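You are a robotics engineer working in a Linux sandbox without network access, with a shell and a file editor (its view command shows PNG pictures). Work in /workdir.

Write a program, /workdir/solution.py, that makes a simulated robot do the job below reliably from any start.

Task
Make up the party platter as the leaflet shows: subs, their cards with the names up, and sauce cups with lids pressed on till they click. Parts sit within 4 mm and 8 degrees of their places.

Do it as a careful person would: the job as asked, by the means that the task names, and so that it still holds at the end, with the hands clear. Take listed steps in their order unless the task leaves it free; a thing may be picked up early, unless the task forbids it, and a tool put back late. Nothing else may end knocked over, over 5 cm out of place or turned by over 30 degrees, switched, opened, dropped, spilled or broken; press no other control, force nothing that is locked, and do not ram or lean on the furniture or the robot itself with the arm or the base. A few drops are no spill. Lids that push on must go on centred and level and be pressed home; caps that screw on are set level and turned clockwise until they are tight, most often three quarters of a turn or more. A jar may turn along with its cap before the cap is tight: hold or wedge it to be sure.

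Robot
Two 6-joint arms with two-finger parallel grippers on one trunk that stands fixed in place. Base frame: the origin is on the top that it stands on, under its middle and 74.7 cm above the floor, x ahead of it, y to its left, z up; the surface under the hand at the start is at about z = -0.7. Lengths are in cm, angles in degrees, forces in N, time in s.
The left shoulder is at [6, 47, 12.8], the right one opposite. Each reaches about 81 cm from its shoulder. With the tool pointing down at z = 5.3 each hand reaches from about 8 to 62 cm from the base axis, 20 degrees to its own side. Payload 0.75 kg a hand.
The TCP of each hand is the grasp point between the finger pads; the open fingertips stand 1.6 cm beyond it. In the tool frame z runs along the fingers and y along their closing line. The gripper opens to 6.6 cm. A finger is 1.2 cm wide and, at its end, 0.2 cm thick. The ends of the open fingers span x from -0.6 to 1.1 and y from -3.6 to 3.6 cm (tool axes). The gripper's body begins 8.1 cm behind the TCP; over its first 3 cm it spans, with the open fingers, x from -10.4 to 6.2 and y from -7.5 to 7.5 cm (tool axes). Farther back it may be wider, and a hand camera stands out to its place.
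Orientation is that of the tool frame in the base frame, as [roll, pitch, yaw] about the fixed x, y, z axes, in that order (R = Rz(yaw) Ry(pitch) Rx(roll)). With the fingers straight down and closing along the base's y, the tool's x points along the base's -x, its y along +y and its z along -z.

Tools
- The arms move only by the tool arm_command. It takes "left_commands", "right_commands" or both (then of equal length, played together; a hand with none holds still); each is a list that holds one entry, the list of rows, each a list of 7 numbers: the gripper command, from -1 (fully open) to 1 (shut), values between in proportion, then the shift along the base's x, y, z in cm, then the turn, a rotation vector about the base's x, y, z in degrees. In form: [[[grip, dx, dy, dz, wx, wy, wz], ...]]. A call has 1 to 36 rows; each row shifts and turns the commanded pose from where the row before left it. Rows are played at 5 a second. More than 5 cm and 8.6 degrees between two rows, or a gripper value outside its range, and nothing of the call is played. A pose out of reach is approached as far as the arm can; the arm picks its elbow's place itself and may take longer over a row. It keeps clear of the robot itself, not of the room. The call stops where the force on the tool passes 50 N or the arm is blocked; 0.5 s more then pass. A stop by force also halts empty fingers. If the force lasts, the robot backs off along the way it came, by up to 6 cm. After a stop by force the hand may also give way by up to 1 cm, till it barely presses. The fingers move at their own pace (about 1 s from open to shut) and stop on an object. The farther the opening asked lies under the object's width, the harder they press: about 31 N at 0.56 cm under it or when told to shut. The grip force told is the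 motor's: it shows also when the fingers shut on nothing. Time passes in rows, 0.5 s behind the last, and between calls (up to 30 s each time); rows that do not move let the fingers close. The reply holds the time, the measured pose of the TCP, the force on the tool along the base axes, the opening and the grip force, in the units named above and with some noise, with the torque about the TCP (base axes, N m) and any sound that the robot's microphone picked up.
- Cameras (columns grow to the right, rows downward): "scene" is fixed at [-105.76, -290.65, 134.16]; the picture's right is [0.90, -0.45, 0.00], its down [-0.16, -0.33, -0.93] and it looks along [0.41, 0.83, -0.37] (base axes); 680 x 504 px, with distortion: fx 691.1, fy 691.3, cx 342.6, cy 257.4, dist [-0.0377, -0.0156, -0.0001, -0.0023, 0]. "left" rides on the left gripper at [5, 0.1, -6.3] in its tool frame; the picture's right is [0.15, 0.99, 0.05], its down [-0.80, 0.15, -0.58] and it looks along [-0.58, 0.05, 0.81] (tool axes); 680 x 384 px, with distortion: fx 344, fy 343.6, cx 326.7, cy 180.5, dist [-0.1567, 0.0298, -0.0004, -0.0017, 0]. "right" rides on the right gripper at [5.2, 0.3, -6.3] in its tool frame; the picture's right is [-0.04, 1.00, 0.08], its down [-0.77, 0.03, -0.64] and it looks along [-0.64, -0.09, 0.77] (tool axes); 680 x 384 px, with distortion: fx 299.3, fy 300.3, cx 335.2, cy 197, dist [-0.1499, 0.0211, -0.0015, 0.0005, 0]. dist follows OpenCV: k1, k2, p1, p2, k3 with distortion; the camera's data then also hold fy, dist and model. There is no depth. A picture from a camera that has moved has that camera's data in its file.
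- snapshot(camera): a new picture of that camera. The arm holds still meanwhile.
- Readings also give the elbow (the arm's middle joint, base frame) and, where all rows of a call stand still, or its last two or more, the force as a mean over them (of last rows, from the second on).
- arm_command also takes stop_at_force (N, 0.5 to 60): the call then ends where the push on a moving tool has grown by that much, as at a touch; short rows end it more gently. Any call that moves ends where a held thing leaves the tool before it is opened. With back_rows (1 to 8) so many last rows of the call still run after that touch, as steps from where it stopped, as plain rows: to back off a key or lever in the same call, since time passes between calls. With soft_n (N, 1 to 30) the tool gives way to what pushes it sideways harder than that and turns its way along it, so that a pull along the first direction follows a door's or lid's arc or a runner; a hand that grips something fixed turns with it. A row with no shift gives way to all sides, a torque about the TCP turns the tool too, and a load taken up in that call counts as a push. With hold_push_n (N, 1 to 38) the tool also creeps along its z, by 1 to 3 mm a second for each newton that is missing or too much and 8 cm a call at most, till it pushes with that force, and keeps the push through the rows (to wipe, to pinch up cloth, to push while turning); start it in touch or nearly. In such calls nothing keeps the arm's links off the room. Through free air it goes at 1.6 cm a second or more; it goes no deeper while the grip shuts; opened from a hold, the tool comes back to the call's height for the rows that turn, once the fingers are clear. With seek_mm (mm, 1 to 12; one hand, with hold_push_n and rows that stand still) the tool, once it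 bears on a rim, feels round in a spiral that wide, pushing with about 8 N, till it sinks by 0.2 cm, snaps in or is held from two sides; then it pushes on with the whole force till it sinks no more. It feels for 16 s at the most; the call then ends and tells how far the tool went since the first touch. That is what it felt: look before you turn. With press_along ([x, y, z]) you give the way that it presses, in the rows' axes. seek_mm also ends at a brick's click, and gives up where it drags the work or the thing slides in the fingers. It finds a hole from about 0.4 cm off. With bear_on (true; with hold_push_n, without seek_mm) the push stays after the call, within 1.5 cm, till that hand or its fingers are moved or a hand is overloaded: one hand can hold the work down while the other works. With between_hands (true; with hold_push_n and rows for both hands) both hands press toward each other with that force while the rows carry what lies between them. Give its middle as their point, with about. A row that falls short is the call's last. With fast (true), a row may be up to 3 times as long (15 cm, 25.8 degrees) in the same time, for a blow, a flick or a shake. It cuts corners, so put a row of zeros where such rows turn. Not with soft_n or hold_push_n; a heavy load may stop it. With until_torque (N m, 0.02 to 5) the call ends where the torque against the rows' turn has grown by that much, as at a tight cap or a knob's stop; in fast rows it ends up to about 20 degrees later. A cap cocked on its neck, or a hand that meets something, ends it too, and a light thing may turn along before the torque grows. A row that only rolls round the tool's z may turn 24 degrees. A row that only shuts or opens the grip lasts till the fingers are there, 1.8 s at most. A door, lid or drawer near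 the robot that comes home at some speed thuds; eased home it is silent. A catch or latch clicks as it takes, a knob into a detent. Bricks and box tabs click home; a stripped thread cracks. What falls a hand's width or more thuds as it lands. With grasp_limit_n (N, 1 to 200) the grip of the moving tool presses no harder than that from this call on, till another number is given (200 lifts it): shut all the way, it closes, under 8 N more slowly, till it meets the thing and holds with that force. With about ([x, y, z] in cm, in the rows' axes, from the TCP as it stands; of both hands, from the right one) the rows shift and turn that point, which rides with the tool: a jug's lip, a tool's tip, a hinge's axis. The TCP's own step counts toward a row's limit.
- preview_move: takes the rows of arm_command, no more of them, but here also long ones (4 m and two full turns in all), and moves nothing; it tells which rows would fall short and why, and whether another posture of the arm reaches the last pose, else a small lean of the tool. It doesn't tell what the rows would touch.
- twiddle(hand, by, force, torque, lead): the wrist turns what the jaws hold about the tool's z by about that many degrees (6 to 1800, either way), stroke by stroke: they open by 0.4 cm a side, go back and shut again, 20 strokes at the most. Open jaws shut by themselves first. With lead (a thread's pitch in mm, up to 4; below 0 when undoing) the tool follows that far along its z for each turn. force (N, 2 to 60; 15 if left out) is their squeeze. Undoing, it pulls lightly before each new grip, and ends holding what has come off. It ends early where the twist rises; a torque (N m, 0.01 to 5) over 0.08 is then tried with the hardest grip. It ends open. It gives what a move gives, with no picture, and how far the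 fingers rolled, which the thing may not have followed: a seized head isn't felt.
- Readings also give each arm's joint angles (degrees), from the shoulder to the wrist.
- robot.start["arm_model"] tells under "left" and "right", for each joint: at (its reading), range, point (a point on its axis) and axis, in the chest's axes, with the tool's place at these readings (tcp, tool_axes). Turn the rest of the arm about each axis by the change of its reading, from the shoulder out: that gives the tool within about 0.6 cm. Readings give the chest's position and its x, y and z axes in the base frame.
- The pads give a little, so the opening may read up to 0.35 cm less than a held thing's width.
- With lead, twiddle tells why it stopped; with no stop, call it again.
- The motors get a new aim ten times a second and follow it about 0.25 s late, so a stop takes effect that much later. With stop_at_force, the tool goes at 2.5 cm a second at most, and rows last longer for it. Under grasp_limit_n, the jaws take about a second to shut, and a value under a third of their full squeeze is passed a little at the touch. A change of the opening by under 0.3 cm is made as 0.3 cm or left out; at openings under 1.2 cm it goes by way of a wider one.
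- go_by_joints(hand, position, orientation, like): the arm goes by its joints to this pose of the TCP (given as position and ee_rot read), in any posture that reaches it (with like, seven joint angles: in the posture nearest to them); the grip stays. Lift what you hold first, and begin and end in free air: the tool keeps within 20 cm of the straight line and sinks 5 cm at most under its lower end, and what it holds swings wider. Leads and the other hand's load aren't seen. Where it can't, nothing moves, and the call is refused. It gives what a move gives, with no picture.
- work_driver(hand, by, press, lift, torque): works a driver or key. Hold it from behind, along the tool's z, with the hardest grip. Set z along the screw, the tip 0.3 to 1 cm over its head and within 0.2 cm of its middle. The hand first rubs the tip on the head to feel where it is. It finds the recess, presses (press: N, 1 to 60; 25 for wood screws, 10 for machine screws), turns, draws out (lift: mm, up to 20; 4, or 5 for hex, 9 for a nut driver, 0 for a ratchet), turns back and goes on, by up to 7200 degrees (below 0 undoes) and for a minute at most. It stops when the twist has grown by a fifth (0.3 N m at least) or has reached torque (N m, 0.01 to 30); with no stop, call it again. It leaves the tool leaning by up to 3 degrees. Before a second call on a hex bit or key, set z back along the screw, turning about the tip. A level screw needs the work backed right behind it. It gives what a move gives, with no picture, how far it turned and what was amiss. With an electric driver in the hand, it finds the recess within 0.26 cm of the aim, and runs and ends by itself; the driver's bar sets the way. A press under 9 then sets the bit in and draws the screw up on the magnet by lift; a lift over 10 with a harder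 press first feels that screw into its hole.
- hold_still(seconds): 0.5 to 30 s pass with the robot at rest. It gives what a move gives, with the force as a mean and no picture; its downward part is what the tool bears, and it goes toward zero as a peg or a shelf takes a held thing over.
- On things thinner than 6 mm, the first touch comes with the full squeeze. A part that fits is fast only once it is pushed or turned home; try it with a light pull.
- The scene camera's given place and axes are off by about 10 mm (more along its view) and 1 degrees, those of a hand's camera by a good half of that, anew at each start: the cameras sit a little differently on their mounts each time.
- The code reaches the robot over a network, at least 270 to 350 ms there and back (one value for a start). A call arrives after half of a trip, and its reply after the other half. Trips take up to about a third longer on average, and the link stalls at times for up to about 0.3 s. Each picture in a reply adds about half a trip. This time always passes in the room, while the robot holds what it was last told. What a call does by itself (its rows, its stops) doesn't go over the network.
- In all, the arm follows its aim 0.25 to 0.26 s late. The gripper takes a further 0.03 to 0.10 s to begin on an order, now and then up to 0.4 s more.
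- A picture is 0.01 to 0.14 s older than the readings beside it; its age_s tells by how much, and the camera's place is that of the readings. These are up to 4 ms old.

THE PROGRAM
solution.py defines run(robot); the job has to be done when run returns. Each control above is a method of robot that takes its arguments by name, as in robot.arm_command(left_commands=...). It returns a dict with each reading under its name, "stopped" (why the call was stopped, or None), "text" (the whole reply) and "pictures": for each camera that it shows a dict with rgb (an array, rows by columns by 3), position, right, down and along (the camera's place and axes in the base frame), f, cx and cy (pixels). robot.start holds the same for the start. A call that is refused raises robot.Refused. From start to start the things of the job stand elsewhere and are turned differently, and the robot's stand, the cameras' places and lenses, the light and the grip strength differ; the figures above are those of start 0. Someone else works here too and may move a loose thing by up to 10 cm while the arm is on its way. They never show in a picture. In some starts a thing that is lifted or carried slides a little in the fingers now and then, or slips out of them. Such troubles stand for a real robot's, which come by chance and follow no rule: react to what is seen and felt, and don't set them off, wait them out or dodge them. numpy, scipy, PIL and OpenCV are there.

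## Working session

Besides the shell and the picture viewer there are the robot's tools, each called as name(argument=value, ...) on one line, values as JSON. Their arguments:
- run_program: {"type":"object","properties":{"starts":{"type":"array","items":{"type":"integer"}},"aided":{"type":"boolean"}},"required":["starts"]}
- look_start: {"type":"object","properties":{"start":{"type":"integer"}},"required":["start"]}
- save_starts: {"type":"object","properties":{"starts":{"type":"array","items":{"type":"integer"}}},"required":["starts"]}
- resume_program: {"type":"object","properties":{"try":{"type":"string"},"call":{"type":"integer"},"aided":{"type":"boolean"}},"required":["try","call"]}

Start 0 reads:
time_s: 0.0
left_position: [33.67, 10.36, 20.11]
left_ee_rot: [178.9, -0.9, 179.7]
left_ft_force: [-0.1, -0.9, -0.1]
left_wrist_torque: [-0.01, -0.02, 0.0]
left_gripper_width: 6.61
left_grip_force: 0.0
left_joint angles: [52.9, 21.3, 0.0, 65.8, 0.1, 94.3, 52.5]
left_elbow: [15.89, 33.91, 38.61]
right_position: [30.28, -18.16, 27.99]
right_ee_rot: [-179.1, -0.8, -179.6]
right_ft_force: [0.2, 0.8, 0.1]
right_wrist_torque: [-0.01, -0.01, -0.03]
right_gripper_width: 6.61
right_grip_force: 0.1
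right_joint angles: [49.8, 5.3, 0.0, 73.5, 0.1, 102.5, 49.5]
right_elbow: [11.61, -40.3, 42.1]
chest position: [0.0, -0.01, 12.79]
chest axes: [[1.0, 0.0002, 0.0], [-0.0002, 1.0, 0.0], [0.0, 0.0, 1.0]]
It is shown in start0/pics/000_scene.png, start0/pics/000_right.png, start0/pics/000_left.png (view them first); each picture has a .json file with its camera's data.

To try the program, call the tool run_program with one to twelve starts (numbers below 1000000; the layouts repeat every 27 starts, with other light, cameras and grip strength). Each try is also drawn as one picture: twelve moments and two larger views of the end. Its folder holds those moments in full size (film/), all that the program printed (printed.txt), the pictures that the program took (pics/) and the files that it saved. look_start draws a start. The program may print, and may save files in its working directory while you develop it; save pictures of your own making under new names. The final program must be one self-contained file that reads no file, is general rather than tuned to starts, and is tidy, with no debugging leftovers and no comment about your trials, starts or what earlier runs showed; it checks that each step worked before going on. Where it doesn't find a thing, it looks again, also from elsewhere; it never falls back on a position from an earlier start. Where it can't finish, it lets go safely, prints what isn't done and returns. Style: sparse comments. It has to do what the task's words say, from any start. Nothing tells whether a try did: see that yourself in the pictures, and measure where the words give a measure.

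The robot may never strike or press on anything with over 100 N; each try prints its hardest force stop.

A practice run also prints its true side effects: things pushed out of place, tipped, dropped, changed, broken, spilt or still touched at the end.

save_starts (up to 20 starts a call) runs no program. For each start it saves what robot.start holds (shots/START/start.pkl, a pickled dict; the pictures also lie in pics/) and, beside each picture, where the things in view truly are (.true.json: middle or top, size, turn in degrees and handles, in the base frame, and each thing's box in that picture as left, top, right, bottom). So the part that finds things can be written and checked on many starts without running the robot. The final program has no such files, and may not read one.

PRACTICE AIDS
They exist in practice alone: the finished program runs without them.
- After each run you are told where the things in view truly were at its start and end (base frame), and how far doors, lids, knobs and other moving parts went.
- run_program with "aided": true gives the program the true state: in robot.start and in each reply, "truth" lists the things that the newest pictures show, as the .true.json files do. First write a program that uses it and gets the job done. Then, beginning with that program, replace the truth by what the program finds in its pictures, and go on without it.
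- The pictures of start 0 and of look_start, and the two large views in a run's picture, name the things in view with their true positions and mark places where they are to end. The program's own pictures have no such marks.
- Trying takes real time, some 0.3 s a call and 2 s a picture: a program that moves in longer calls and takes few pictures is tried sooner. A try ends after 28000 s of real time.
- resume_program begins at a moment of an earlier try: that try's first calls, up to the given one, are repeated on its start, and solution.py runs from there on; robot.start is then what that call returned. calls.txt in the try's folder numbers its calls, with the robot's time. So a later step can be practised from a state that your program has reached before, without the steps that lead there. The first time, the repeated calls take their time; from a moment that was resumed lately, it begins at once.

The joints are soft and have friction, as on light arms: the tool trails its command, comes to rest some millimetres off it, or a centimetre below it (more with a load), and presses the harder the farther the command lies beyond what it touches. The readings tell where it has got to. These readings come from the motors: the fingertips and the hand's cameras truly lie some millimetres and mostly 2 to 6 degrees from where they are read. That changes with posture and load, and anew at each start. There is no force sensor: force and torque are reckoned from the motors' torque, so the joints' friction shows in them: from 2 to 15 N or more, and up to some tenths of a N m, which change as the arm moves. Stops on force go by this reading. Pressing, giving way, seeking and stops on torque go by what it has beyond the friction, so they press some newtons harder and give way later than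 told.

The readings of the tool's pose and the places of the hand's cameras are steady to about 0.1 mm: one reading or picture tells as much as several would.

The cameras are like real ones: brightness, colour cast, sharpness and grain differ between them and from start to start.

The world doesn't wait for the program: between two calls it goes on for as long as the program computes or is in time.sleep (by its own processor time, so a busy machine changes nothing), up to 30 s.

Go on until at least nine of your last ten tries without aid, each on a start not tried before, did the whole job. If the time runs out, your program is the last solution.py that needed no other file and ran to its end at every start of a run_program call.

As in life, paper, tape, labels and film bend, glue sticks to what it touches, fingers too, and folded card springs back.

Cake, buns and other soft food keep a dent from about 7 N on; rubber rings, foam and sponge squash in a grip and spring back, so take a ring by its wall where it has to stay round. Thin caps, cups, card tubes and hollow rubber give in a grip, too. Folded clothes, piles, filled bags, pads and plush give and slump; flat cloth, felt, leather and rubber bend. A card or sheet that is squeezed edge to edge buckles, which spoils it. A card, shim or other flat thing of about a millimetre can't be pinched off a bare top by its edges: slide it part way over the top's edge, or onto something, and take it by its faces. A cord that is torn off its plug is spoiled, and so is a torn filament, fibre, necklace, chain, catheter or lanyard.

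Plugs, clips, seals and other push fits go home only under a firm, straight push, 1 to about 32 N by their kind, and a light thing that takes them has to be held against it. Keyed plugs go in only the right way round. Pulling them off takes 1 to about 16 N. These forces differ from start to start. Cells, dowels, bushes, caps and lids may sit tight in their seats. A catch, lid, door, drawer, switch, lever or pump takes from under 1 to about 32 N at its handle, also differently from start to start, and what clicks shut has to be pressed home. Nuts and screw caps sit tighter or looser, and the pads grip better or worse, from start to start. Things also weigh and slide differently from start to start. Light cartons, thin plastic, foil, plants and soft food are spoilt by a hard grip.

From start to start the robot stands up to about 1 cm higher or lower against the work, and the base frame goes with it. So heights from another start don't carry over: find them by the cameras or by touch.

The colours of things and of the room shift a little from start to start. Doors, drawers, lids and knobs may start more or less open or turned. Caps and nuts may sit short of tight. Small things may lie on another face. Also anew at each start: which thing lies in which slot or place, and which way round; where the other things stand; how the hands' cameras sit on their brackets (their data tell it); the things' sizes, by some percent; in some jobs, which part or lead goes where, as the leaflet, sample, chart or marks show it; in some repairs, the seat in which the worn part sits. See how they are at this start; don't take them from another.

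```bash
cd /workdir && ls -laR . | head -50 && cat start0/pics/*.json; nproc; free -g; python3 -c "import cv2, scipy, numpy; print(cv2.__version__, scipy.__version__, numpy.__version__)"
```

```text
.:
total 16
drwxr-xr-x  4 agent agent 4096 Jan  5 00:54 .
drwxr-xr-x 22 root  root  4096 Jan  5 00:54 ..
drwxr-xr-x  2 agent agent 4096 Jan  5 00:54 pics
drwxr-xr-x  3 agent agent 4096 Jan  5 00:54 start0

./pics:
total 8
drwxr-xr-x 2 agent agent 4096 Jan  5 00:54 .
drwxr-xr-x 4 agent agent 4096 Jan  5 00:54 ..

./start0:
total 12
drwxr-xr-x 3 agent agent 4096 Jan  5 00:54 .
drwxr-xr-x 4 agent agent 4096 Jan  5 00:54 ..
drwxr-xr-x 2 agent agent 4096 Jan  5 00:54 pics

./start0/pics:
total 1144
drwxr-xr-x 2 agent agent   4096 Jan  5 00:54 .
drwxr-xr-x 3 agent agent   4096 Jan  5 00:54 ..
-rw-r--r-- 1 agent agent    275 Jan  1  1970 000_left.json
-rw-r--r-- 1 agent agent 303800 Jan  1  1970 000_left.png
-rw-r--r-- 1 agent agent    275 Jan  1  1970 000_right.json
-rw-r--r-- 1 agent agent 354602 Jan  1  1970 000_right.png
-rw-r--r-- 1 agent agent    281 Jan  1  1970 000_scene.json
-rw-r--r-- 1 agent agent 484220 Jan  1  1970 000_scene.png
{"position": [28.8, 10.23, 26.49], "right": [-0.1447, 0.9891, -0.0269], "down": [0.8097, 0.1341, 0.5714], "along": [0.5688, 0.0609, -0.8202], "f": 344.0, "cx": 326.7, "cy": 180.5, "fy": 343.6, "dist": [-0.1567, 0.0298, -0.0004, -0.0017, 0], "model": "radial", "age_s": 0.121}{"position": [25.11, -17.72, 34.32], "right": [0.0264, 0.9946, -0.1004], "down": [0.778, 0.0426, 0.6268], "along": [0.6277, -0.0946, -0.7727], "f": 299.3, "cx": 335.2, "cy": 197.0, "fy": 300.3, "dist": [-0.1499, 0.0211, -0.0015, 0.0005, 0], "model": "radial", "age_s": 0.123}{"position": [-105.76, -290.65, 134.16], "right": [0.8953, -0.4455, 0.0], "down": [-0.1642, -0.3299, -0.9296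], "along": [0.4142, 0.8323, -0.3685], "f": 691.1, "cx": 342.6, "cy": 257.4, "fy": 691.3, "dist": [-0.0377, -0.0156, -0.0001, -0.0023, 0], "model": "radial", "age_s": 0.121}2
               total        used        free      shared  buff/cache   available
Mem:               3           0           3           0           0           3
Swap:              0           0           0
4.12.0 1.16.1 2.3.5
```

View /workdir/start0/pics/000_scene.png

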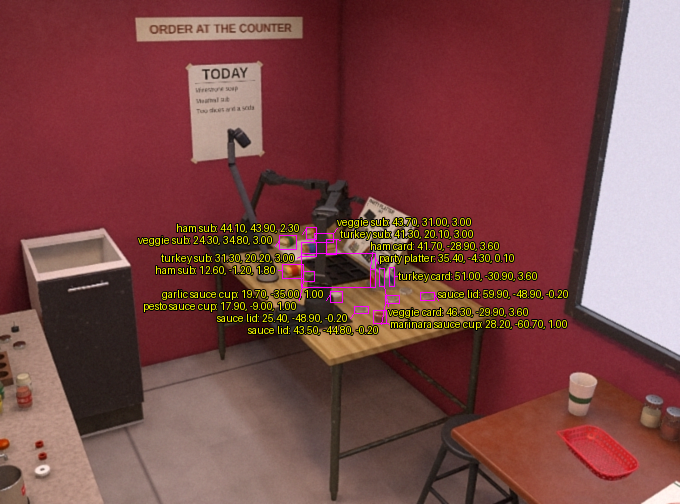

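View /workdir/start0/pics/000_right.png

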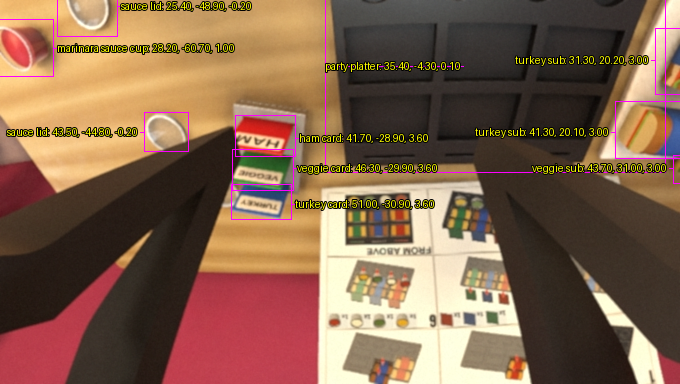

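View /workdir/start0/pics/000_left.png

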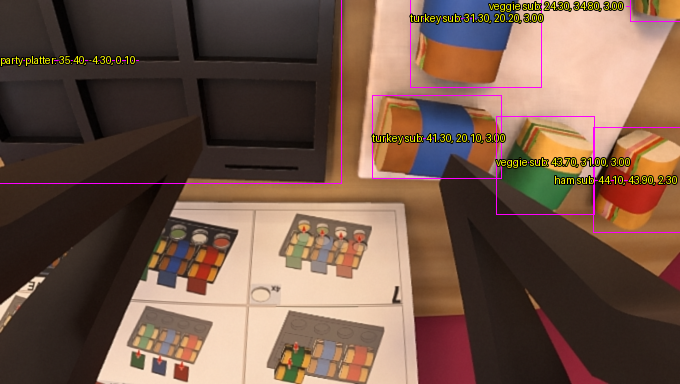

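save_starts(starts=[0,1,2,3,4,5,6,7,8,9,10,11,12,13,14,15,16,17,18,19])

```text
shots/0: start.pkl, pics/000_scene.true.json, pics/000_right.true.json, pics/000_left.true.json
shots/1: start.pkl, pics/000_scene.true.json, pics/000_right.true.json, pics/000_left.true.json
shots/2: start.pkl, pics/000_scene.true.json, pics/000_right.true.json, pics/000_left.true.json
shots/3: start.pkl, pics/000_scene.true.json, pics/000_right.true.json, pics/000_left.true.json
shots/4: start.pkl, pics/000_scene.true.json, pics/000_right.true.json, pics/000_left.true.json
shots/5: start.pkl, pics/000_scene.true.json, pics/000_right.true.json, pics/000_left.true.json
shots/6: start.pkl, pics/000_scene.true.json, pics/000_right.true.json, pics/000_left.true.json
shots/7: start.pkl, pics/000_scene.true.json, pics/000_right.true.json, pics/000_left.true.json
shots/8: start.pkl, pics/000_scene.true.json, pics/000_right.true.json, pics/000_left.true.json
shots/9: start.pkl, pics/000_scene.true.json, pics/000_right.true.json, pics/000_left.true.json
shots/10: start.pkl, pics/000_scene.true.json, pics/000_right.true.json, pics/000_left.true.json
shots/11: start.pkl, pics/000_scene.true.json, pics/000_right.true.json, pics/000_left.true.json
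shots/12: start.pkl, pics/000_scene.true.json, pics/000_right.true.json, pics/000_left.true.json
shots/13: start.pkl, pics/000_scene.true.json, pics/000_right.true.json, pics/000_left.true.json
shots/14: start.pkl, pics/000_scene.true.json, pics/000_right.true.json, pics/000_left.true.json
shots/15: start.pkl, pics/000_scene.true.json, pics/000_right.true.json, pics/000_left.true.json
shots/16: start.pkl, pics/000_scene.true.json, pics/000_right.true.json, pics/000_left.true.json
shots/17: start.pkl, pics/000_scene.true.json, pics/000_right.true.json, pics/000_left.true.json
shots/18: start.pkl, pics/000_scene.true.json, pics/000_right.true.json, pics/000_left.true.json
shots/19: start.pkl, pics/000_scene.true.json, pics/000_right.true.json, pics/000_left.true.json
```

look_start(start=1)

```text
time_s: 0.0
left_position: [36.08, 21.06, 22.91]
left_ee_rot: [179.1, -1.0, 179.9]
left_ft_force: [0.5, -0.7, -0.1]
left_wrist_torque: [-0.03, -0.01, 0.02]
left_gripper_width: 6.59
left_grip_force: 0.0
left_joint angles: [40.8, 8.3, 0.0, 79.3, 0.0, 93.8, 40.6]
left_elbow: [13.72, 40.28, 41.6]
right_position: [34.3, -7.66, 20.57]
right_ee_rot: [-178.9, -0.9, -179.5]
right_ft_force: [0.7, 0.2, 0.1]
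right_wrist_torque: [-0.01, -0.02, 0.01]
right_gripper_width: 6.59
right_grip_force: 0.1
right_joint angles: [54.3, 27.7, 0.0, 54.9, 0.1, 98.9, 53.7]
right_elbow: [17.19, -31.41, 36.58]
chest position: [0.0, -0.01, 12.8]
chest axes: [[1.0, 0.0002, 0.0], [-0.0002, 1.0, 0.0], [0.0, 0.0, 1.0]]
pictures: runs/002_start1/pics/000_scene.png, runs/002_start1/pics/000_right.png, runs/002_start1/pics/000_left.png
```

```bash
cd /workdir && ls -R shots/0; python3 -c "
import pickle, json, pprint
s=pickle.load(open('shots/0/start.pkl','rb'))
for k,v in s.items():
    if k=='pictures':
        for c,p in v.items():
            print(c,{kk:(vv if kk!='rgb' else vv.shape) for kk,vv in p.items()})
    else:
        print(k, repr(v))
"; for c in scene left right; do echo; echo $c; cat shots/0/pics/000_$c.true.json; done
```

```text
shots/0:
pics
start.pkl

shots/0/pics:
000_left.json
000_left.png
000_left.true.json
000_right.json
000_right.png
000_right.true.json
000_scene.json
000_scene.png
000_scene.true.json
stopped None
text 'time_s: 0.0\nleft_position: [33.67, 10.36, 20.11]\nleft_ee_rot: [178.9, -0.9, 179.7]\nleft_ft_force: [-0.1, -0.9, -0.1]\nleft_wrist_torque: [-0.01, -0.02, 0.0]\nleft_gripper_width: 6.61\nleft_grip_force: 0.0\nleft_joint angles: [52.9, 21.3, 0.0, 65.8, 0.1, 94.3, 52.5]\nleft_elbow: [15.89, 33.91, 38.61]\nright_position: [30.28, -18.16, 27.99]\nright_ee_rot: [-179.1, -0.8, -179.6]\nright_ft_force: [0.2, 0.8, 0.1]\nright_wrist_torque: [-0.01, -0.01, -0.03]\nright_gripper_width: 6.61\nright_grip_force: 0.1\nright_joint angles: [49.8, 5.3, 0.0, 73.5, 0.1, 102.5, 49.5]\nright_elbow: [11.61, -40.3, 42.1]\nchest position: [0.0, -0.01, 12.79]\nchest axes: [[1.0, 0.0002, 0.0], [-0.0002, 1.0, 0.0], [0.0, 0.0, 1.0]]'
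time_s 0.0
left_position [33.67, 10.36, 20.11]
left_ee_rot [178.9, -0.9, 179.7]
left_ft_force [-0.1, -0.9, -0.1]
left_wrist_torque [-0.01, -0.02, 0.0]
left_gripper_width 6.61
left_grip_force 0.0
left_joint angles [52.9, 21.3, 0.0, 65.8, 0.1, 94.3, 52.5]
left_elbow [15.89, 33.91, 38.61]
right_position [30.28, -18.16, 27.99]
right_ee_rot [-179.1, -0.8, -179.6]
right_ft_force [0.2, 0.8, 0.1]
right_wrist_torque [-0.01, -0.01, -0.03]
right_gripper_width 6.61
right_grip_force 0.1
right_joint angles [49.8, 5.3, 0.0, 73.5, 0.1, 102.5, 49.5]
right_elbow [11.61, -40.3, 42.1]
chest position [0.0, -0.01, 12.79]
chest axes [[1.0, 0.0002, 0.0], [-0.0002, 1.0, 0.0], [0.0, 0.0, 1.0]]
scene {'position': array([-105.76, -290.65,  134.16]), 'right': array([ 0.8953, -0.4455,  0.    ]), 'down': array([-0.1642, -0.3299, -0.9296]), 'along': array([ 0.4142,  0.8323, -0.3685]), 'f': 691.1, 'cx': 342.6, 'cy': 257.4, 'fy': 691.3, 'dist': array([-0.0377, -0.0156, -0.0001, -0.0023,  0.    ]), 'model': 'radial', 'age_s': 0.121, 'rgb': (504, 680, 3)}
right {'position': array([ 25.11, -17.72,  34.32]), 'right': array([ 0.0264,  0.9946, -0.1004]), 'down': array([0.778 , 0.0426, 0.6268]), 'along': array([ 0.6277, -0.0946, -0.7727]), 'f': 299.3, 'cx': 335.2, 'cy': 197.0, 'fy': 300.3, 'dist': array([-0.1499,  0.0211, -0.0015,  0.0005,  0.    ]), 'model': 'radial', 'age_s': 0.123, 'rgb': (384, 680, 3)}
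left {'position': array([28.8 , 10.23, 26.49]), 'right': array([-0.1447,  0.9891, -0.0269]), 'down': array([0.8097, 0.1341, 0.5714]), 'along': array([ 0.5688,  0.0609, -0.8202]), 'f': 344.0, 'cx': 326.7, 'cy': 180.5, 'fy': 343.6, 'dist': array([-0.1567,  0.0298, -0.0004, -0.0017,  0.    ]), 'model': 'radial', 'age_s': 0.121, 'rgb': (384, 680, 3)}
arm_model {'left': {'at': [52.94, 21.3, 0.0, 65.84, 0.07, 94.3, 52.54], 'range': [[-175.0, 175.0], [-104.0, 70.0], [0.0, 0.0], [2.0, 178.0], [-175.0, 175.0], [-105.0, 126.0], [-175.0, 175.0]], 'point': [[6.0, 47.0, -4.8], [6.0, 47.0, 0.0], [6.0, 47.0, 0.0], [15.91, 33.88, 25.79], [27.95, 17.94, 26.79], [33.97, 9.97, 27.29], [33.8, 10.17, 16.82]], 'axis': [[0.0, 0.0, -1.0], [0.798, 0.6027, 0.0], [0.0, 0.0, 0.0], [0.798, 0.6027, 0.0], [-0.6019, 0.797, -0.0499], [0.798, 0.6026, -0.0011], [0.016, -0.0193, 0.9997]], 'slides': [False, False, False, False, False, False, False], 'tcp': [33.66, 10.35, 7.32], 'tool_axes': [[-0.9999, 0.006, 0.0154], [0.0063, 0.9998, 0.0192], [-0.0152, 0.0193, -0.9997]]}, 'right': {'at': [49.84, 5.3, 0.0, 73.47, 0.1, 102.47, 49.46], 'range': [[-175.0, 175.0], [-104.0, 70.0], [0.0, 0.0], [2.0, 178.0], [-175.0, 175.0], [-105.0, 126.0], [-175.0, 175.0]], 'point': [[6.0, -47.0, -4.8], [6.0, -47.0, 0.0], [6.0, -47.0, 0.0], [11.61, -40.35, 29.32], [24.26, -25.36, 33.22], [30.59, -17.86, 35.16], [30.43, -18.02, 24.69]], 'axis': [[0.0, 0.0, 1.0], [-0.7643, 0.6449, 0.0], [0.0, 0.0, 0.0], [-0.7643, 0.6449, 0.0], [0.6325, 0.7497, 0.1947], [-0.7645, 0.6446, 0.0017], [-0.0153, -0.0155, -0.9998]], 'slides': [False, False, False, False, False, False, False], 'tcp': [30.29, -18.17, 15.19], 'tool_axes': [[-0.9999, -0.0061, 0.0146], [-0.0063, 0.9999, -0.0154], [-0.0145, -0.0155, -0.9998]]}}

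scene
{"time_s": 0.0, "things": [{"name": "party platter", "centre": [35.4, -4.3, 0.1], "size": [32.0, 25.2, 1.8], "yaw": -88.0, "tilt": 0, "foot_top_z": [-0.7, 1.0], "box": [301, 253, 375, 287]}, {"name": "ham sub", "centre": [12.6, -1.2, 1.8], "size": [8.4, 5.3, 5.1], "yaw": 5.0, "tilt": 0, "foot_top_z": [-0.7, 4.4], "box": [282, 264, 303, 278]}, {"name": "ham sub", "centre": [44.1, 43.9, 2.3], "size": [8.4, 5.3, 5.1], "yaw": -166.0, "tilt": 21, "foot_top_z": [-1.1, 5.6], "box": [306, 227, 316, 239]}, {"name": "ham card", "centre": [41.7, -28.9, 3.6], "size": [6.3, 0.3, 7.9], "yaw": -102.0, "tilt": 0, "foot_top_z": [-0.3, 7.6], "box": [370, 269, 375, 287]}, {"name": "turkey sub", "centre": [31.3, 20.2, 3.0], "size": [8.4, 5.3, 5.1], "yaw": 2.0, "tilt": 0, "foot_top_z": [0.4, 5.5], "box": [301, 242, 316, 256]}, {"name": "turkey sub", "centre": [41.3, 20.1, 3.0], "size": [8.4, 5.3, 5.1], "yaw": 88.0, "tilt": 0, "foot_top_z": [0.4, 5.5], "box": [326, 239, 336, 254]}, {"name": "turkey card", "centre": [51.0, -30.9, 3.6], "size": [6.3, 0.3, 7.9], "yaw": -102.0, "tilt": 0, "foot_top_z": [-0.3, 7.6], "box": [389, 267, 394, 286]}, {"name": "veggie sub", "centre": [43.7, 31.0, 3.0], "size": [8.4, 5.3, 5.1], "yaw": 176.0, "tilt": 0, "foot_top_z": [0.4, 5.5], "box": [314, 233, 333, 242]}, {"name": "veggie sub", "centre": [24.3, 34.8, 3.0], "size": [8.4, 5.3, 5.1], "yaw": 32.0, "tilt": 0, "foot_top_z": [0.4, 5.5], "box": [279, 235, 296, 249]}, {"name": "veggie card", "centre": [46.3, -29.9, 3.6], "size": [6.3, 0.3, 7.9], "yaw": -102.0, "tilt": 0, "foot_top_z": [-0.3, 7.6], "box": [379, 268, 384, 286]}, {"name": "marinara sauce cup", "centre": [28.2, -60.7, 1.0], "size": [5.4, 5.4, 3.6], "yaw": -17.0, "tilt": 0, "foot_top_z": [-0.7, 2.8], "box": [373, 310, 386, 323]}, {"name": "garlic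 sauce cup", "centre": [19.7, -35.0, 1.0], "size": [5.4, 5.4, 3.6], "yaw": -59.0, "tilt": 0, "foot_top_z": [-0.7, 2.8], "box": [330, 291, 342, 302]}, {"name": "pesto sauce cup", "centre": [17.9, -9.0, 1.0], "size": [5.4, 5.4, 3.6], "yaw": -93.0, "tilt": 0, "foot_top_z": [-0.7, 2.8], "box": [303, 271, 314, 281]}, {"name": "sauce lid", "centre": [25.4, -48.9, -0.2], "size": [6.0, 6.0, 1.0], "yaw": -170.0, "tilt": 0, "foot_top_z": [-0.7, 0.3], "box": [354, 306, 368, 313]}, {"name": "sauce lid", "centre": [59.9, -48.9, -0.2], "size": [6.0, 6.0, 1.0], "yaw": 13.0, "tilt": 0, "foot_top_z": [-0.7, 0.3], "box": [420, 292, 434, 300]}, {"name": "sauce lid", "centre": [43.5, -44.8, -0.2], "size": [6.0, 6.0, 1.0], "yaw": -66.0, "tilt": 0, "foot_top_z": [-0.7, 0.3], "box": [385, 295, 399, 303]}]}
left
{"time_s": 0.0, "things": [{"name": "party platter", "centre": [35.4, -4.3, 0.1], "size": [32.0, 25.2, 1.8], "yaw": -88.0, "tilt": 0, "foot_top_z": [-0.7, 1.0], "box": [-51, -58, 341, 183]}, {"name": "ham sub", "centre": [12.6, -1.2, 1.8], "size": [8.4, 5.3, 5.1], "yaw": 5.0, "tilt": 0, "foot_top_z": [-0.7, 4.4]}, {"name": "ham sub", "centre": [44.1, 43.9, 2.3], "size": [8.4, 5.3, 5.1], "yaw": -166.0, "tilt": 21, "foot_top_z": [-1.1, 5.6], "box": [593, 127, 682, 232]}, {"name": "ham card", "centre": [41.7, -28.9, 3.6], "size": [6.3, 0.3, 7.9], "yaw": -102.0, "tilt": 0, "foot_top_z": [-0.3, 7.6]}, {"name": "turkey sub", "centre": [31.3, 20.2, 3.0], "size": [8.4, 5.3, 5.1], "yaw": 2.0, "tilt": 0, "foot_top_z": [0.4, 5.5], "box": [410, -56, 541, 87]}, {"name": "turkey sub", "centre": [41.3, 20.1, 3.0], "size": [8.4, 5.3, 5.1], "yaw": 88.0, "tilt": 0, "foot_top_z": [0.4, 5.5], "box": [372, 95, 501, 178]}, {"name": "turkey card", "centre": [51.0, -30.9, 3.6], "size": [6.3, 0.3, 7.9], "yaw":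 -102.0, "tilt": 0, "foot_top_z": [-0.3, 7.6]}, {"name": "veggie sub", "centre": [43.7, 31.0, 3.0], "size": [8.4, 5.3, 5.1], "yaw": 176.0, "tilt": 0, "foot_top_z": [0.4, 5.5], "box": [496, 116, 594, 214]}, {"name": "veggie sub", "centre": [24.3, 34.8, 3.0], "size": [8.4, 5.3, 5.1], "yaw": 32.0, "tilt": 0, "foot_top_z": [0.4, 5.5], "box": [630, -31, 692, 21]}, {"name": "veggie card", "centre": [46.3, -29.9, 3.6], "size": [6.3, 0.3, 7.9], "yaw": -102.0, "tilt": 0, "foot_top_z": [-0.3, 7.6]}, {"name": "marinara sauce cup", "centre": [28.2, -60.7, 1.0], "size": [5.4, 5.4, 3.6], "yaw": -17.0, "tilt": 0, "foot_top_z": [-0.7, 2.8]}, {"name": "garlic sauce cup", "centre": [19.7, -35.0, 1.0], "size": [5.4, 5.4, 3.6], "yaw": -59.0, "tilt": 0, "foot_top_z": [-0.7, 2.8]}, {"name": "pesto sauce cup", "centre": [17.9, -9.0, 1.0], "size": [5.4, 5.4, 3.6], "yaw": -93.0, "tilt": 0, "foot_top_z": [-0.7, 2.8]}, {"name": "sauce lid", "centre": [25.4, -48.9, -0.2], "size": [6.0, 6.0, 1.0], "yaw": -170.0, "tilt": 0, "foot_top_z": [-0.7, 0.3]}, {"name": "sauce lid", "centre": [59.9, -48.9, -0.2], "size": [6.0, 6.0, 1.0], "yaw": 13.0, "tilt": 0, "foot_top_z": [-0.7, 0.3]}, {"name": "sauce lid", "centre": [43.5, -44.8, -0.2], "size": [6.0, 6.0, 1.0], "yaw": -66.0, "tilt": 0, "foot_top_z": [-0.7, 0.3]}]}
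right
{"time_s": 0.0, "things": [{"name": "party platter", "centre": [35.4, -4.3, 0.1], "size": [32.0, 25.2, 1.8], "yaw": -88.0, "tilt": 0, "foot_top_z": [-0.7, 1.0], "box": [325, -44, 665, 172]}, {"name": "ham sub", "centre": [12.6, -1.2, 1.8], "size": [8.4, 5.3, 5.1], "yaw": 5.0, "tilt": 0, "foot_top_z": [-0.7, 4.4]}, {"name": "ham sub", "centre": [44.1, 43.9, 2.3], "size": [8.4, 5.3, 5.1], "yaw": -166.0, "tilt": 21, "foot_top_z": [-1.1, 5.6]}, {"name": "ham card", "centre": [41.7, -28.9, 3.6], "size": [6.3, 0.3, 7.9], "yaw": -102.0, "tilt": 0, "foot_top_z": [-0.3, 7.6], "box": [235, 115, 295, 156]}, {"name": "turkey sub", "centre": [31.3, 20.2, 3.0], "size": [8.4, 5.3, 5.1], "yaw": 2.0, "tilt": 0, "foot_top_z": [0.4, 5.5], "box": [655, 28, 691, 94]}, {"name": "turkey sub", "centre": [41.3, 20.1, 3.0], "size": [8.4, 5.3, 5.1], "yaw": 88.0, "tilt": 0, "foot_top_z": [0.4, 5.5], "box": [615, 101, 694, 158]}, {"name": "turkey card", "centre": [51.0, -30.9, 3.6], "size": [6.3, 0.3, 7.9], "yaw": -102.0, "tilt": 0, "foot_top_z": [-0.3, 7.6], "box": [231, 184, 291, 219]}, {"name": "veggie sub", "centre": [43.7, 31.0, 3.0], "size": [8.4, 5.3, 5.1], "yaw": 176.0, "tilt": 0, "foot_top_z": [0.4, 5.5], "box": [673, 155, 694, 183]}, {"name": "veggie sub", "centre": [24.3, 34.8, 3.0], "size": [8.4, 5.3, 5.1], "yaw": 32.0, "tilt": 0, "foot_top_z": [0.4, 5.5]}, {"name": "veggie card", "centre": [46.3, -29.9, 3.6], "size": [6.3, 0.3, 7.9], "yaw": -102.0, "tilt": 0, "foot_top_z": [-0.3, 7.6], "box": [232, 149, 293, 190]}, {"name": "marinara sauce cup", "centre": [28.2, -60.7, 1.0], "size": [5.4, 5.4, 3.6], "yaw": -17.0, "tilt": 0, "foot_top_z": [-0.7, 2.8], "box": [-10, 19, 53, 76]}, {"name": "garlic sauce cup", "centre": [19.7, -35.0, 1.0], "size": [5.4, 5.4, 3.6], "yaw": -59.0, "tilt":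 0, "foot_top_z": [-0.7, 2.8]}, {"name": "pesto sauce cup", "centre": [17.9, -9.0, 1.0], "size": [5.4, 5.4, 3.6], "yaw": -93.0, "tilt": 0, "foot_top_z": [-0.7, 2.8]}, {"name": "sauce lid", "centre": [25.4, -48.9, -0.2], "size": [6.0, 6.0, 1.0], "yaw": -170.0, "tilt": 0, "foot_top_z": [-0.7, 0.3], "box": [57, -23, 117, 36]}, {"name": "sauce lid", "centre": [59.9, -48.9, -0.2], "size": [6.0, 6.0, 1.0], "yaw": 13.0, "tilt": 0, "foot_top_z": [-0.7, 0.3]}, {"name": "sauce lid", "centre": [43.5, -44.8, -0.2], "size": [6.0, 6.0, 1.0], "yaw": -66.0, "tilt": 0, "foot_top_z": [-0.7, 0.3], "box": [144, 112, 188, 151]}]}
```

View /workdir/runs/002_start1/pics/000_scene.png

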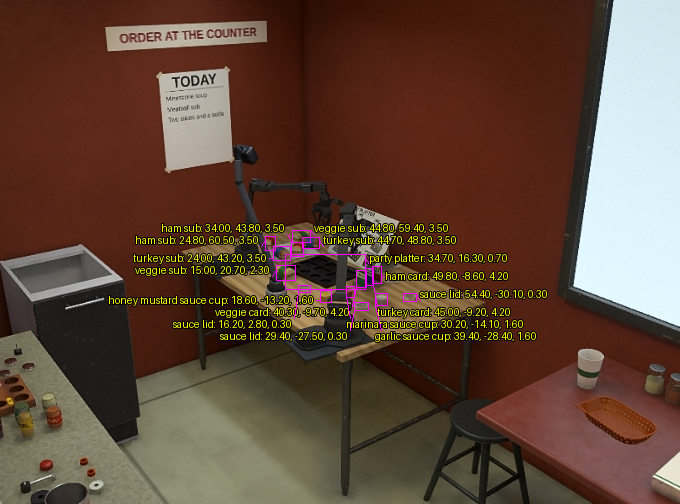

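View /workdir/runs/002_start1/pics/000_right.png

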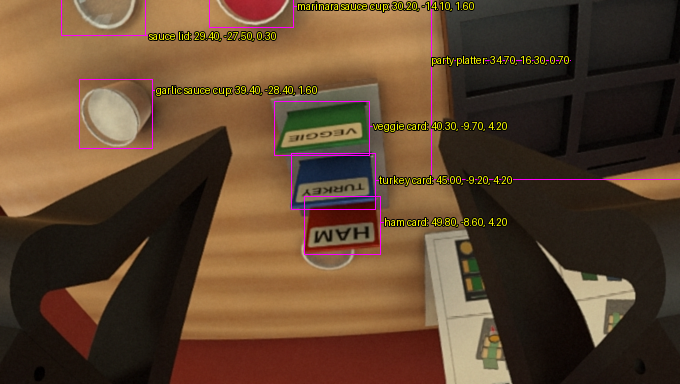

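View /workdir/runs/002_start1/pics/000_left.png

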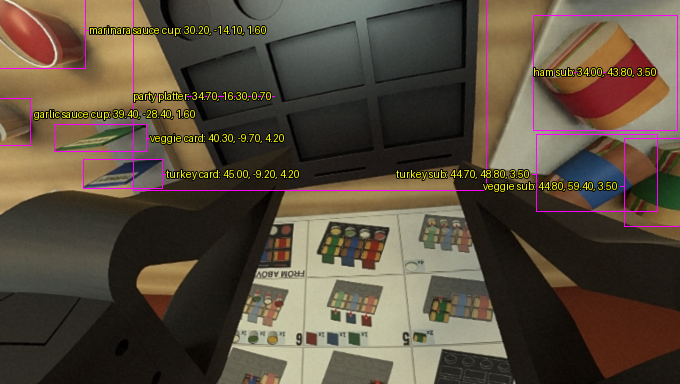

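save_starts(starts=[20,21,22,23,24,25,26,27,28,29,30,31,32,33,34,35,36,37,38,39])

```text
shots/20: start.pkl, pics/000_scene.true.json, pics/000_right.true.json, pics/000_left.true.json
shots/21: start.pkl, pics/000_scene.true.json, pics/000_right.true.json, pics/000_left.true.json
shots/22: start.pkl, pics/000_scene.true.json, pics/000_right.true.json, pics/000_left.true.json
shots/23: start.pkl, pics/000_scene.true.json, pics/000_right.true.json, pics/000_left.true.json
shots/24: start.pkl, pics/000_scene.true.json, pics/000_right.true.json, pics/000_left.true.json
shots/25: start.pkl, pics/000_scene.true.json, pics/000_right.true.json, pics/000_left.true.json
shots/26: start.pkl, pics/000_scene.true.json, pics/000_right.true.json, pics/000_left.true.json
shots/27: start.pkl, pics/000_scene.true.json, pics/000_right.true.json, pics/000_left.true.json
shots/28: start.pkl, pics/000_scene.true.json, pics/000_right.true.json, pics/000_left.true.json
shots/29: start.pkl, pics/000_scene.true.json, pics/000_right.true.json, pics/000_left.true.json
shots/30: start.pkl, pics/000_scene.true.json, pics/000_right.true.json, pics/000_left.true.json
shots/31: start.pkl, pics/000_scene.true.json, pics/000_right.true.json, pics/000_left.true.json
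shots/32: start.pkl, pics/000_scene.true.json, pics/000_right.true.json, pics/000_left.true.json
shots/33: start.pkl, pics/000_scene.true.json, pics/000_right.true.json, pics/000_left.true.json
shots/34: start.pkl, pics/000_scene.true.json, pics/000_right.true.json, pics/000_left.true.json
shots/35: start.pkl, pics/000_scene.true.json, pics/000_right.true.json, pics/000_left.true.json
shots/36: start.pkl, pics/000_scene.true.json, pics/000_right.true.json, pics/000_left.true.json
shots/37: start.pkl, pics/000_scene.true.json, pics/000_right.true.json, pics/000_left.true.json
shots/38: start.pkl, pics/000_scene.true.json, pics/000_right.true.json, pics/000_left.true.json
shots/39: start.pkl, pics/000_scene.true.json, pics/000_right.true.json, pics/000_left.true.json
```

```bash
cd /workdir && mkdir -p dev && cat > dev/ov.py <<'E'
import pickle, json, numpy as np, cv2, sys
from scipy.spatial.transform import Rotation as Rot
for s in range(20):
    st=pickle.load(open(f'shots/{s}/start.pkl','rb'))
    o=f'{s}: '
    for h in ('left','right'):
        c=st['pictures'][h]
        R=Rot.from_euler('xyz',st[h+'_ee_rot'],degrees=True).as_matrix()
        p=R.T@(c['position']-st[h+'_position'])
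        o+=f"{h} p{np.round(p,1)} al{np.round(R.T@c['along'],2)} r{np.round(R.T@c['right'],2)} f{c['f']:.0f} k{c['dist'][0]:.2f} {c['rgb'].shape[:2]} | "
    print(o, st['pictures']['scene']['position'], st['pictures']['scene']['f'], st['arm_model']['left']['point'][1], st['arm_model']['right']['point'][1],st['chest position'])
E
python3 dev/ov.py
```

```text
0: left p[ 5.  -0.  -6.3] al[-0.58  0.05  0.81] r[0.15 0.99 0.05] f344 k-0.16 (384, 680) | right p[ 5.3  0.4 -6.3] al[-0.64 -0.09  0.77] r[-0.03  1.    0.08] f299 k-0.15 (384, 680) |  [-105.76 -290.65  134.16] 691.1 [6.0, 47.0, 0.0] [6.0, -47.0, 0.0] [0.0, -0.01, 12.79]
1: left p[ 4.6 -1.1 -6.8] al[-0.58 -0.03  0.82] r[0.04 1.   0.07] f257 k-0.12 (384, 680) | right p[ 4.8  0.4 -6.4] al[-0.61 -0.03  0.8 ] r[-0.04  1.    0.01] f346 k-0.15 (384, 680) |  [-128.64 -269.69  137.36] 705.0 [6.0, 47.0, 0.0] [6.0, -47.0, 0.0] [0.0, -0.01, 12.8]
2: left p[ 5.1 -0.1 -6.6] al[-0.63  0.01  0.77] r[0.09 0.99 0.05] f238 k-0.15 (384, 680) | right p[ 5.4  0.6 -6.4] al[-0.57 -0.02  0.82] r[0.   1.   0.03] f270 k-0.16 (384, 680) |  [-167.45 -286.99   87.19] 691.1 [6.0, 47.0, 0.0] [6.0, -47.0, 0.0] [-0.01, 0.0, 12.8]
3: left p[ 4.5 -0.6 -6.4] al[-0.51 -0.04  0.86] r[0.01 1.   0.05] f258 k-0.10 (384, 680) | right p[ 5.4  0.3 -6.7] al[-0.5  -0.09  0.86] r[-0.05  1.    0.07] f306 k-0.09 (384, 680) |  [-8.49  0.37 63.95] 362.0 [6.0, 47.0, 0.0] [6.0, -47.0, 0.0] [-0.0, -0.02, 12.81]
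4: left p[ 4.6 -0.6 -6.5] al[-0.53 -0.01  0.85] r[-0.01  1.    0.01] f262 k-0.09 (384, 680) | right p[ 5.2  0.  -6.5] al[-0.63  0.01  0.78] r[-0.02  1.   -0.03] f280 k-0.08 (384, 680) |  [-113.35 -303.83   68.97] 698.0 [6.0, 47.0, 0.0] [6.0, -47.0, 0.0] [-0.02, -0.0, 12.8]
5: left p[ 4.8 -1.  -6.6] al[-0.64 -0.02  0.77] r[-0.02  1.    0.01] f287 k-0.10 (384, 680) | right p[ 5.3  0.8 -6.8] al[-0.58 -0.07  0.81] r[-0.06  1.    0.04] f306 k-0.13 (384, 680) |  [-102.37 -295.21  108.17] 677.4 [6.0, 47.0, 0.0] [6.0, -47.0, 0.0] [-0.0, 0.0, 12.81]
6: left p[ 4.4 -1.  -6.5] al[-0.53 -0.02  0.85] r[0.08 0.99 0.07] f242 k-0.11 (384, 680) | right p[ 5.1 -0.  -6.3] al[-0.63  0.01  0.78] r[0.02 1.   0.01] f253 k-0.09 (384, 680) |  [-8.72 -1.49 63.86] 330.5 [6.0, 47.0, 0.0] [6.0, -47.0, 0.0] [-0.02, 0.03, 12.78]
7: left p[ 4.3 -0.7 -6.3] al[-0.6   0.06  0.8 ] r[ 0.04  1.   -0.05] f304 k-0.13 (384, 680) | right p[ 4.5 -0.  -6.2] al[-0.53 -0.01  0.85] r[-0.01  1.    0.01] f246 k-0.08 (384, 680) |  [-102.7  -305.87  112.53] 684.2 [6.0, 47.0, 0.0] [6.0, -47.0, 0.0] [0.0, -0.01, 12.78]
8: left p[ 5.2 -0.3 -6.6] al[-0.56  0.02  0.83] r[0.04 1.   0.01] f291 k-0.16 (384, 680) | right p[ 4.9 -0.  -6.4] al[-0.53 -0.03  0.85] r[-0.08  1.   -0.01] f301 k-0.14 (384, 680) |  [ -80.96 -295.66   83.88] 684.2 [6.0, 47.0, 0.0] [6.0, -47.0, 0.0] [-0.01, -0.0, 12.78]
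9: left p[ 5.3  0.  -6.7] al[-0.51  0.07  0.86] r[ 0.04  1.   -0.06] f303 k-0.14 (384, 680) | right p[ 4.8  0.6 -6.6] al[-0.56 -0.03  0.83] r[-0.06  1.    0.  ] f303 k-0.10 (384, 680) |  [-8.12 -1.09 64.38] 287.7 [6.0, 47.0, 0.0] [6.0, -47.0, 0.0] [0.0, 0.0, 12.81]
10: left p[ 4.9 -0.6 -6.4] al[-0.56  0.09  0.83] r[ 0.07  1.   -0.07] f275 k-0.09 (384, 680) | right p[ 5.3  0.1 -6.5] al[-0.62 -0.06  0.78] r[-0.07  1.    0.02] f276 k-0.13 (384, 680) |  [-114.84 -297.79   87.33] 705.0 [6.0, 47.0, 0.0] [6.0, -47.0, 0.0] [-0.01, -0.0, 12.78]
11: left p[ 5.3 -0.5 -6.8] al[-0.53  0.    0.85] r[0.08 1.   0.05] f253 k-0.15 (384, 680) | right p[ 4.9 -0.1 -6.7] al[-0.61 -0.05  0.79] r[-0.11  0.99 -0.02] f246 k-0.09 (384, 680) |  [-134.83 -311.35  105.42] 698.0 [6.0, 47.0, 0.0] [6.0, -47.0, 0.0] [0.0, 0.0, 12.81]
12: left p[ 4.5 -0.1 -6.4] al[-0.5   0.06  0.86] r[ 0.06  1.   -0.03] f332 k-0.11 (384, 680) | right p[ 5.   0.5 -6.3] al[-0.63 -0.05  0.78] r[-0.11  0.99 -0.03] f253 k-0.09 (384, 680) |  [-102.95 -284.38  134.16] 698.0 [6.0, 47.0, 0.0] [6.0, -47.0, 0.0] [0.0, 0.01, 12.79]
13: left p[ 5.4 -0.9 -6.6] al[-0.51  0.07  0.86] r[ 0.08  1.   -0.04] f333 k-0.12 (384, 680) | right p[ 5.3 -0.1 -6.4] al[-0.64  0.    0.77] r[-0.01  1.   -0.01] f257 k-0.13 (384, 680) |  [-181.87 -262.38  107.75] 684.2 [6.0, 47.0, 0.0] [6.0, -47.0, 0.0] [0.0, 0.0, 12.8]
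14: left p[ 4.8 -1.  -6.6] al[-0.56 -0.    0.83] r[0.09 0.99 0.06] f296 k-0.08 (384, 680) | right p[ 5.4  0.3 -6.6] al[-0.56 -0.06  0.83] r[-0.14  0.99 -0.02] f258 k-0.08 (384, 680) |  [-8.49  1.54 64.09] 295.8 [6.0, 47.0, 0.0] [6.0, -47.0, 0.0] [0.0, 0.01, 12.8]
15: left p[ 4.6 -0.6 -6.6] al[-0.59  0.01  0.81] r[-0.01  1.   -0.01] f272 k-0.09 (384, 680) | right p[ 4.8 -0.2 -6.3] al[-0.57 -0.03  0.82] r[-0.07  1.   -0.01] f265 k-0.11 (384, 680) |  [-160.15 -237.66  153.98] 691.1 [6.0, 47.0, 0.0] [6.0, -47.0, 0.0] [0.0, -0.0, 12.8]
16: left p[ 5.4  0.  -6.8] al[-0.63 -0.    0.77] r[0.1  0.99 0.08] f263 k-0.09 (384, 680) | right p[ 5.   0.6 -6.4] al[-0.6   0.02  0.8 ] r[-0.05  1.   -0.06] f235 k-0.14 (384, 680) |  [ -65.71 -327.08   91.62] 691.1 [6.0, 47.0, 0.0] [6.0, -47.0, 0.0] [-0.01, 0.01, 12.81]
17: left p[ 5.4 -0.7 -6.6] al[-0.62  0.05  0.78] r[-0.    1.   -0.07] f234 k-0.09 (384, 680) | right p[ 5.4 -0.1 -6.4] al[-0.62 -0.06  0.78] r[-0.1  1.   0. ] f244 k-0.10 (384, 680) |  [-8.63 -0.17 63.8 ] 268.3 [6.0, 47.0, 0.0] [6.0, -47.0, 0.0] [0.0, 0.0, 12.79]
18: left p[ 5.3 -0.1 -6.5] al[-0.58 -0.    0.81] r[0.08 1.   0.06] f256 k-0.14 (384, 680) | right p[ 4.4  0.5 -6.4] al[-0.62  0.01  0.78] r[-0.05  1.   -0.05] f317 k-0.15 (384, 680) |  [-243.24 -216.62   82.69] 554.4 [6.0, 47.0, 0.0] [6.0, -47.0, 0.0] [0.01, 0.01, 12.79]
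19: left p[ 5.4 -0.4 -6.5] al[-0.56  0.09  0.83] r[0.18 0.98 0.01] f287 k-0.11 (384, 680) | right p[ 5.2  0.1 -6.8] al[-0.51 -0.06  0.86] r[-0.13  0.99 -0.01] f237 k-0.13 (384, 680) |  [-231.44   91.52  112.13] 342.0 [6.0, 47.0, 0.0] [6.0, -47.0, 0.0] [-0.01, 0.01, 12.8]
```

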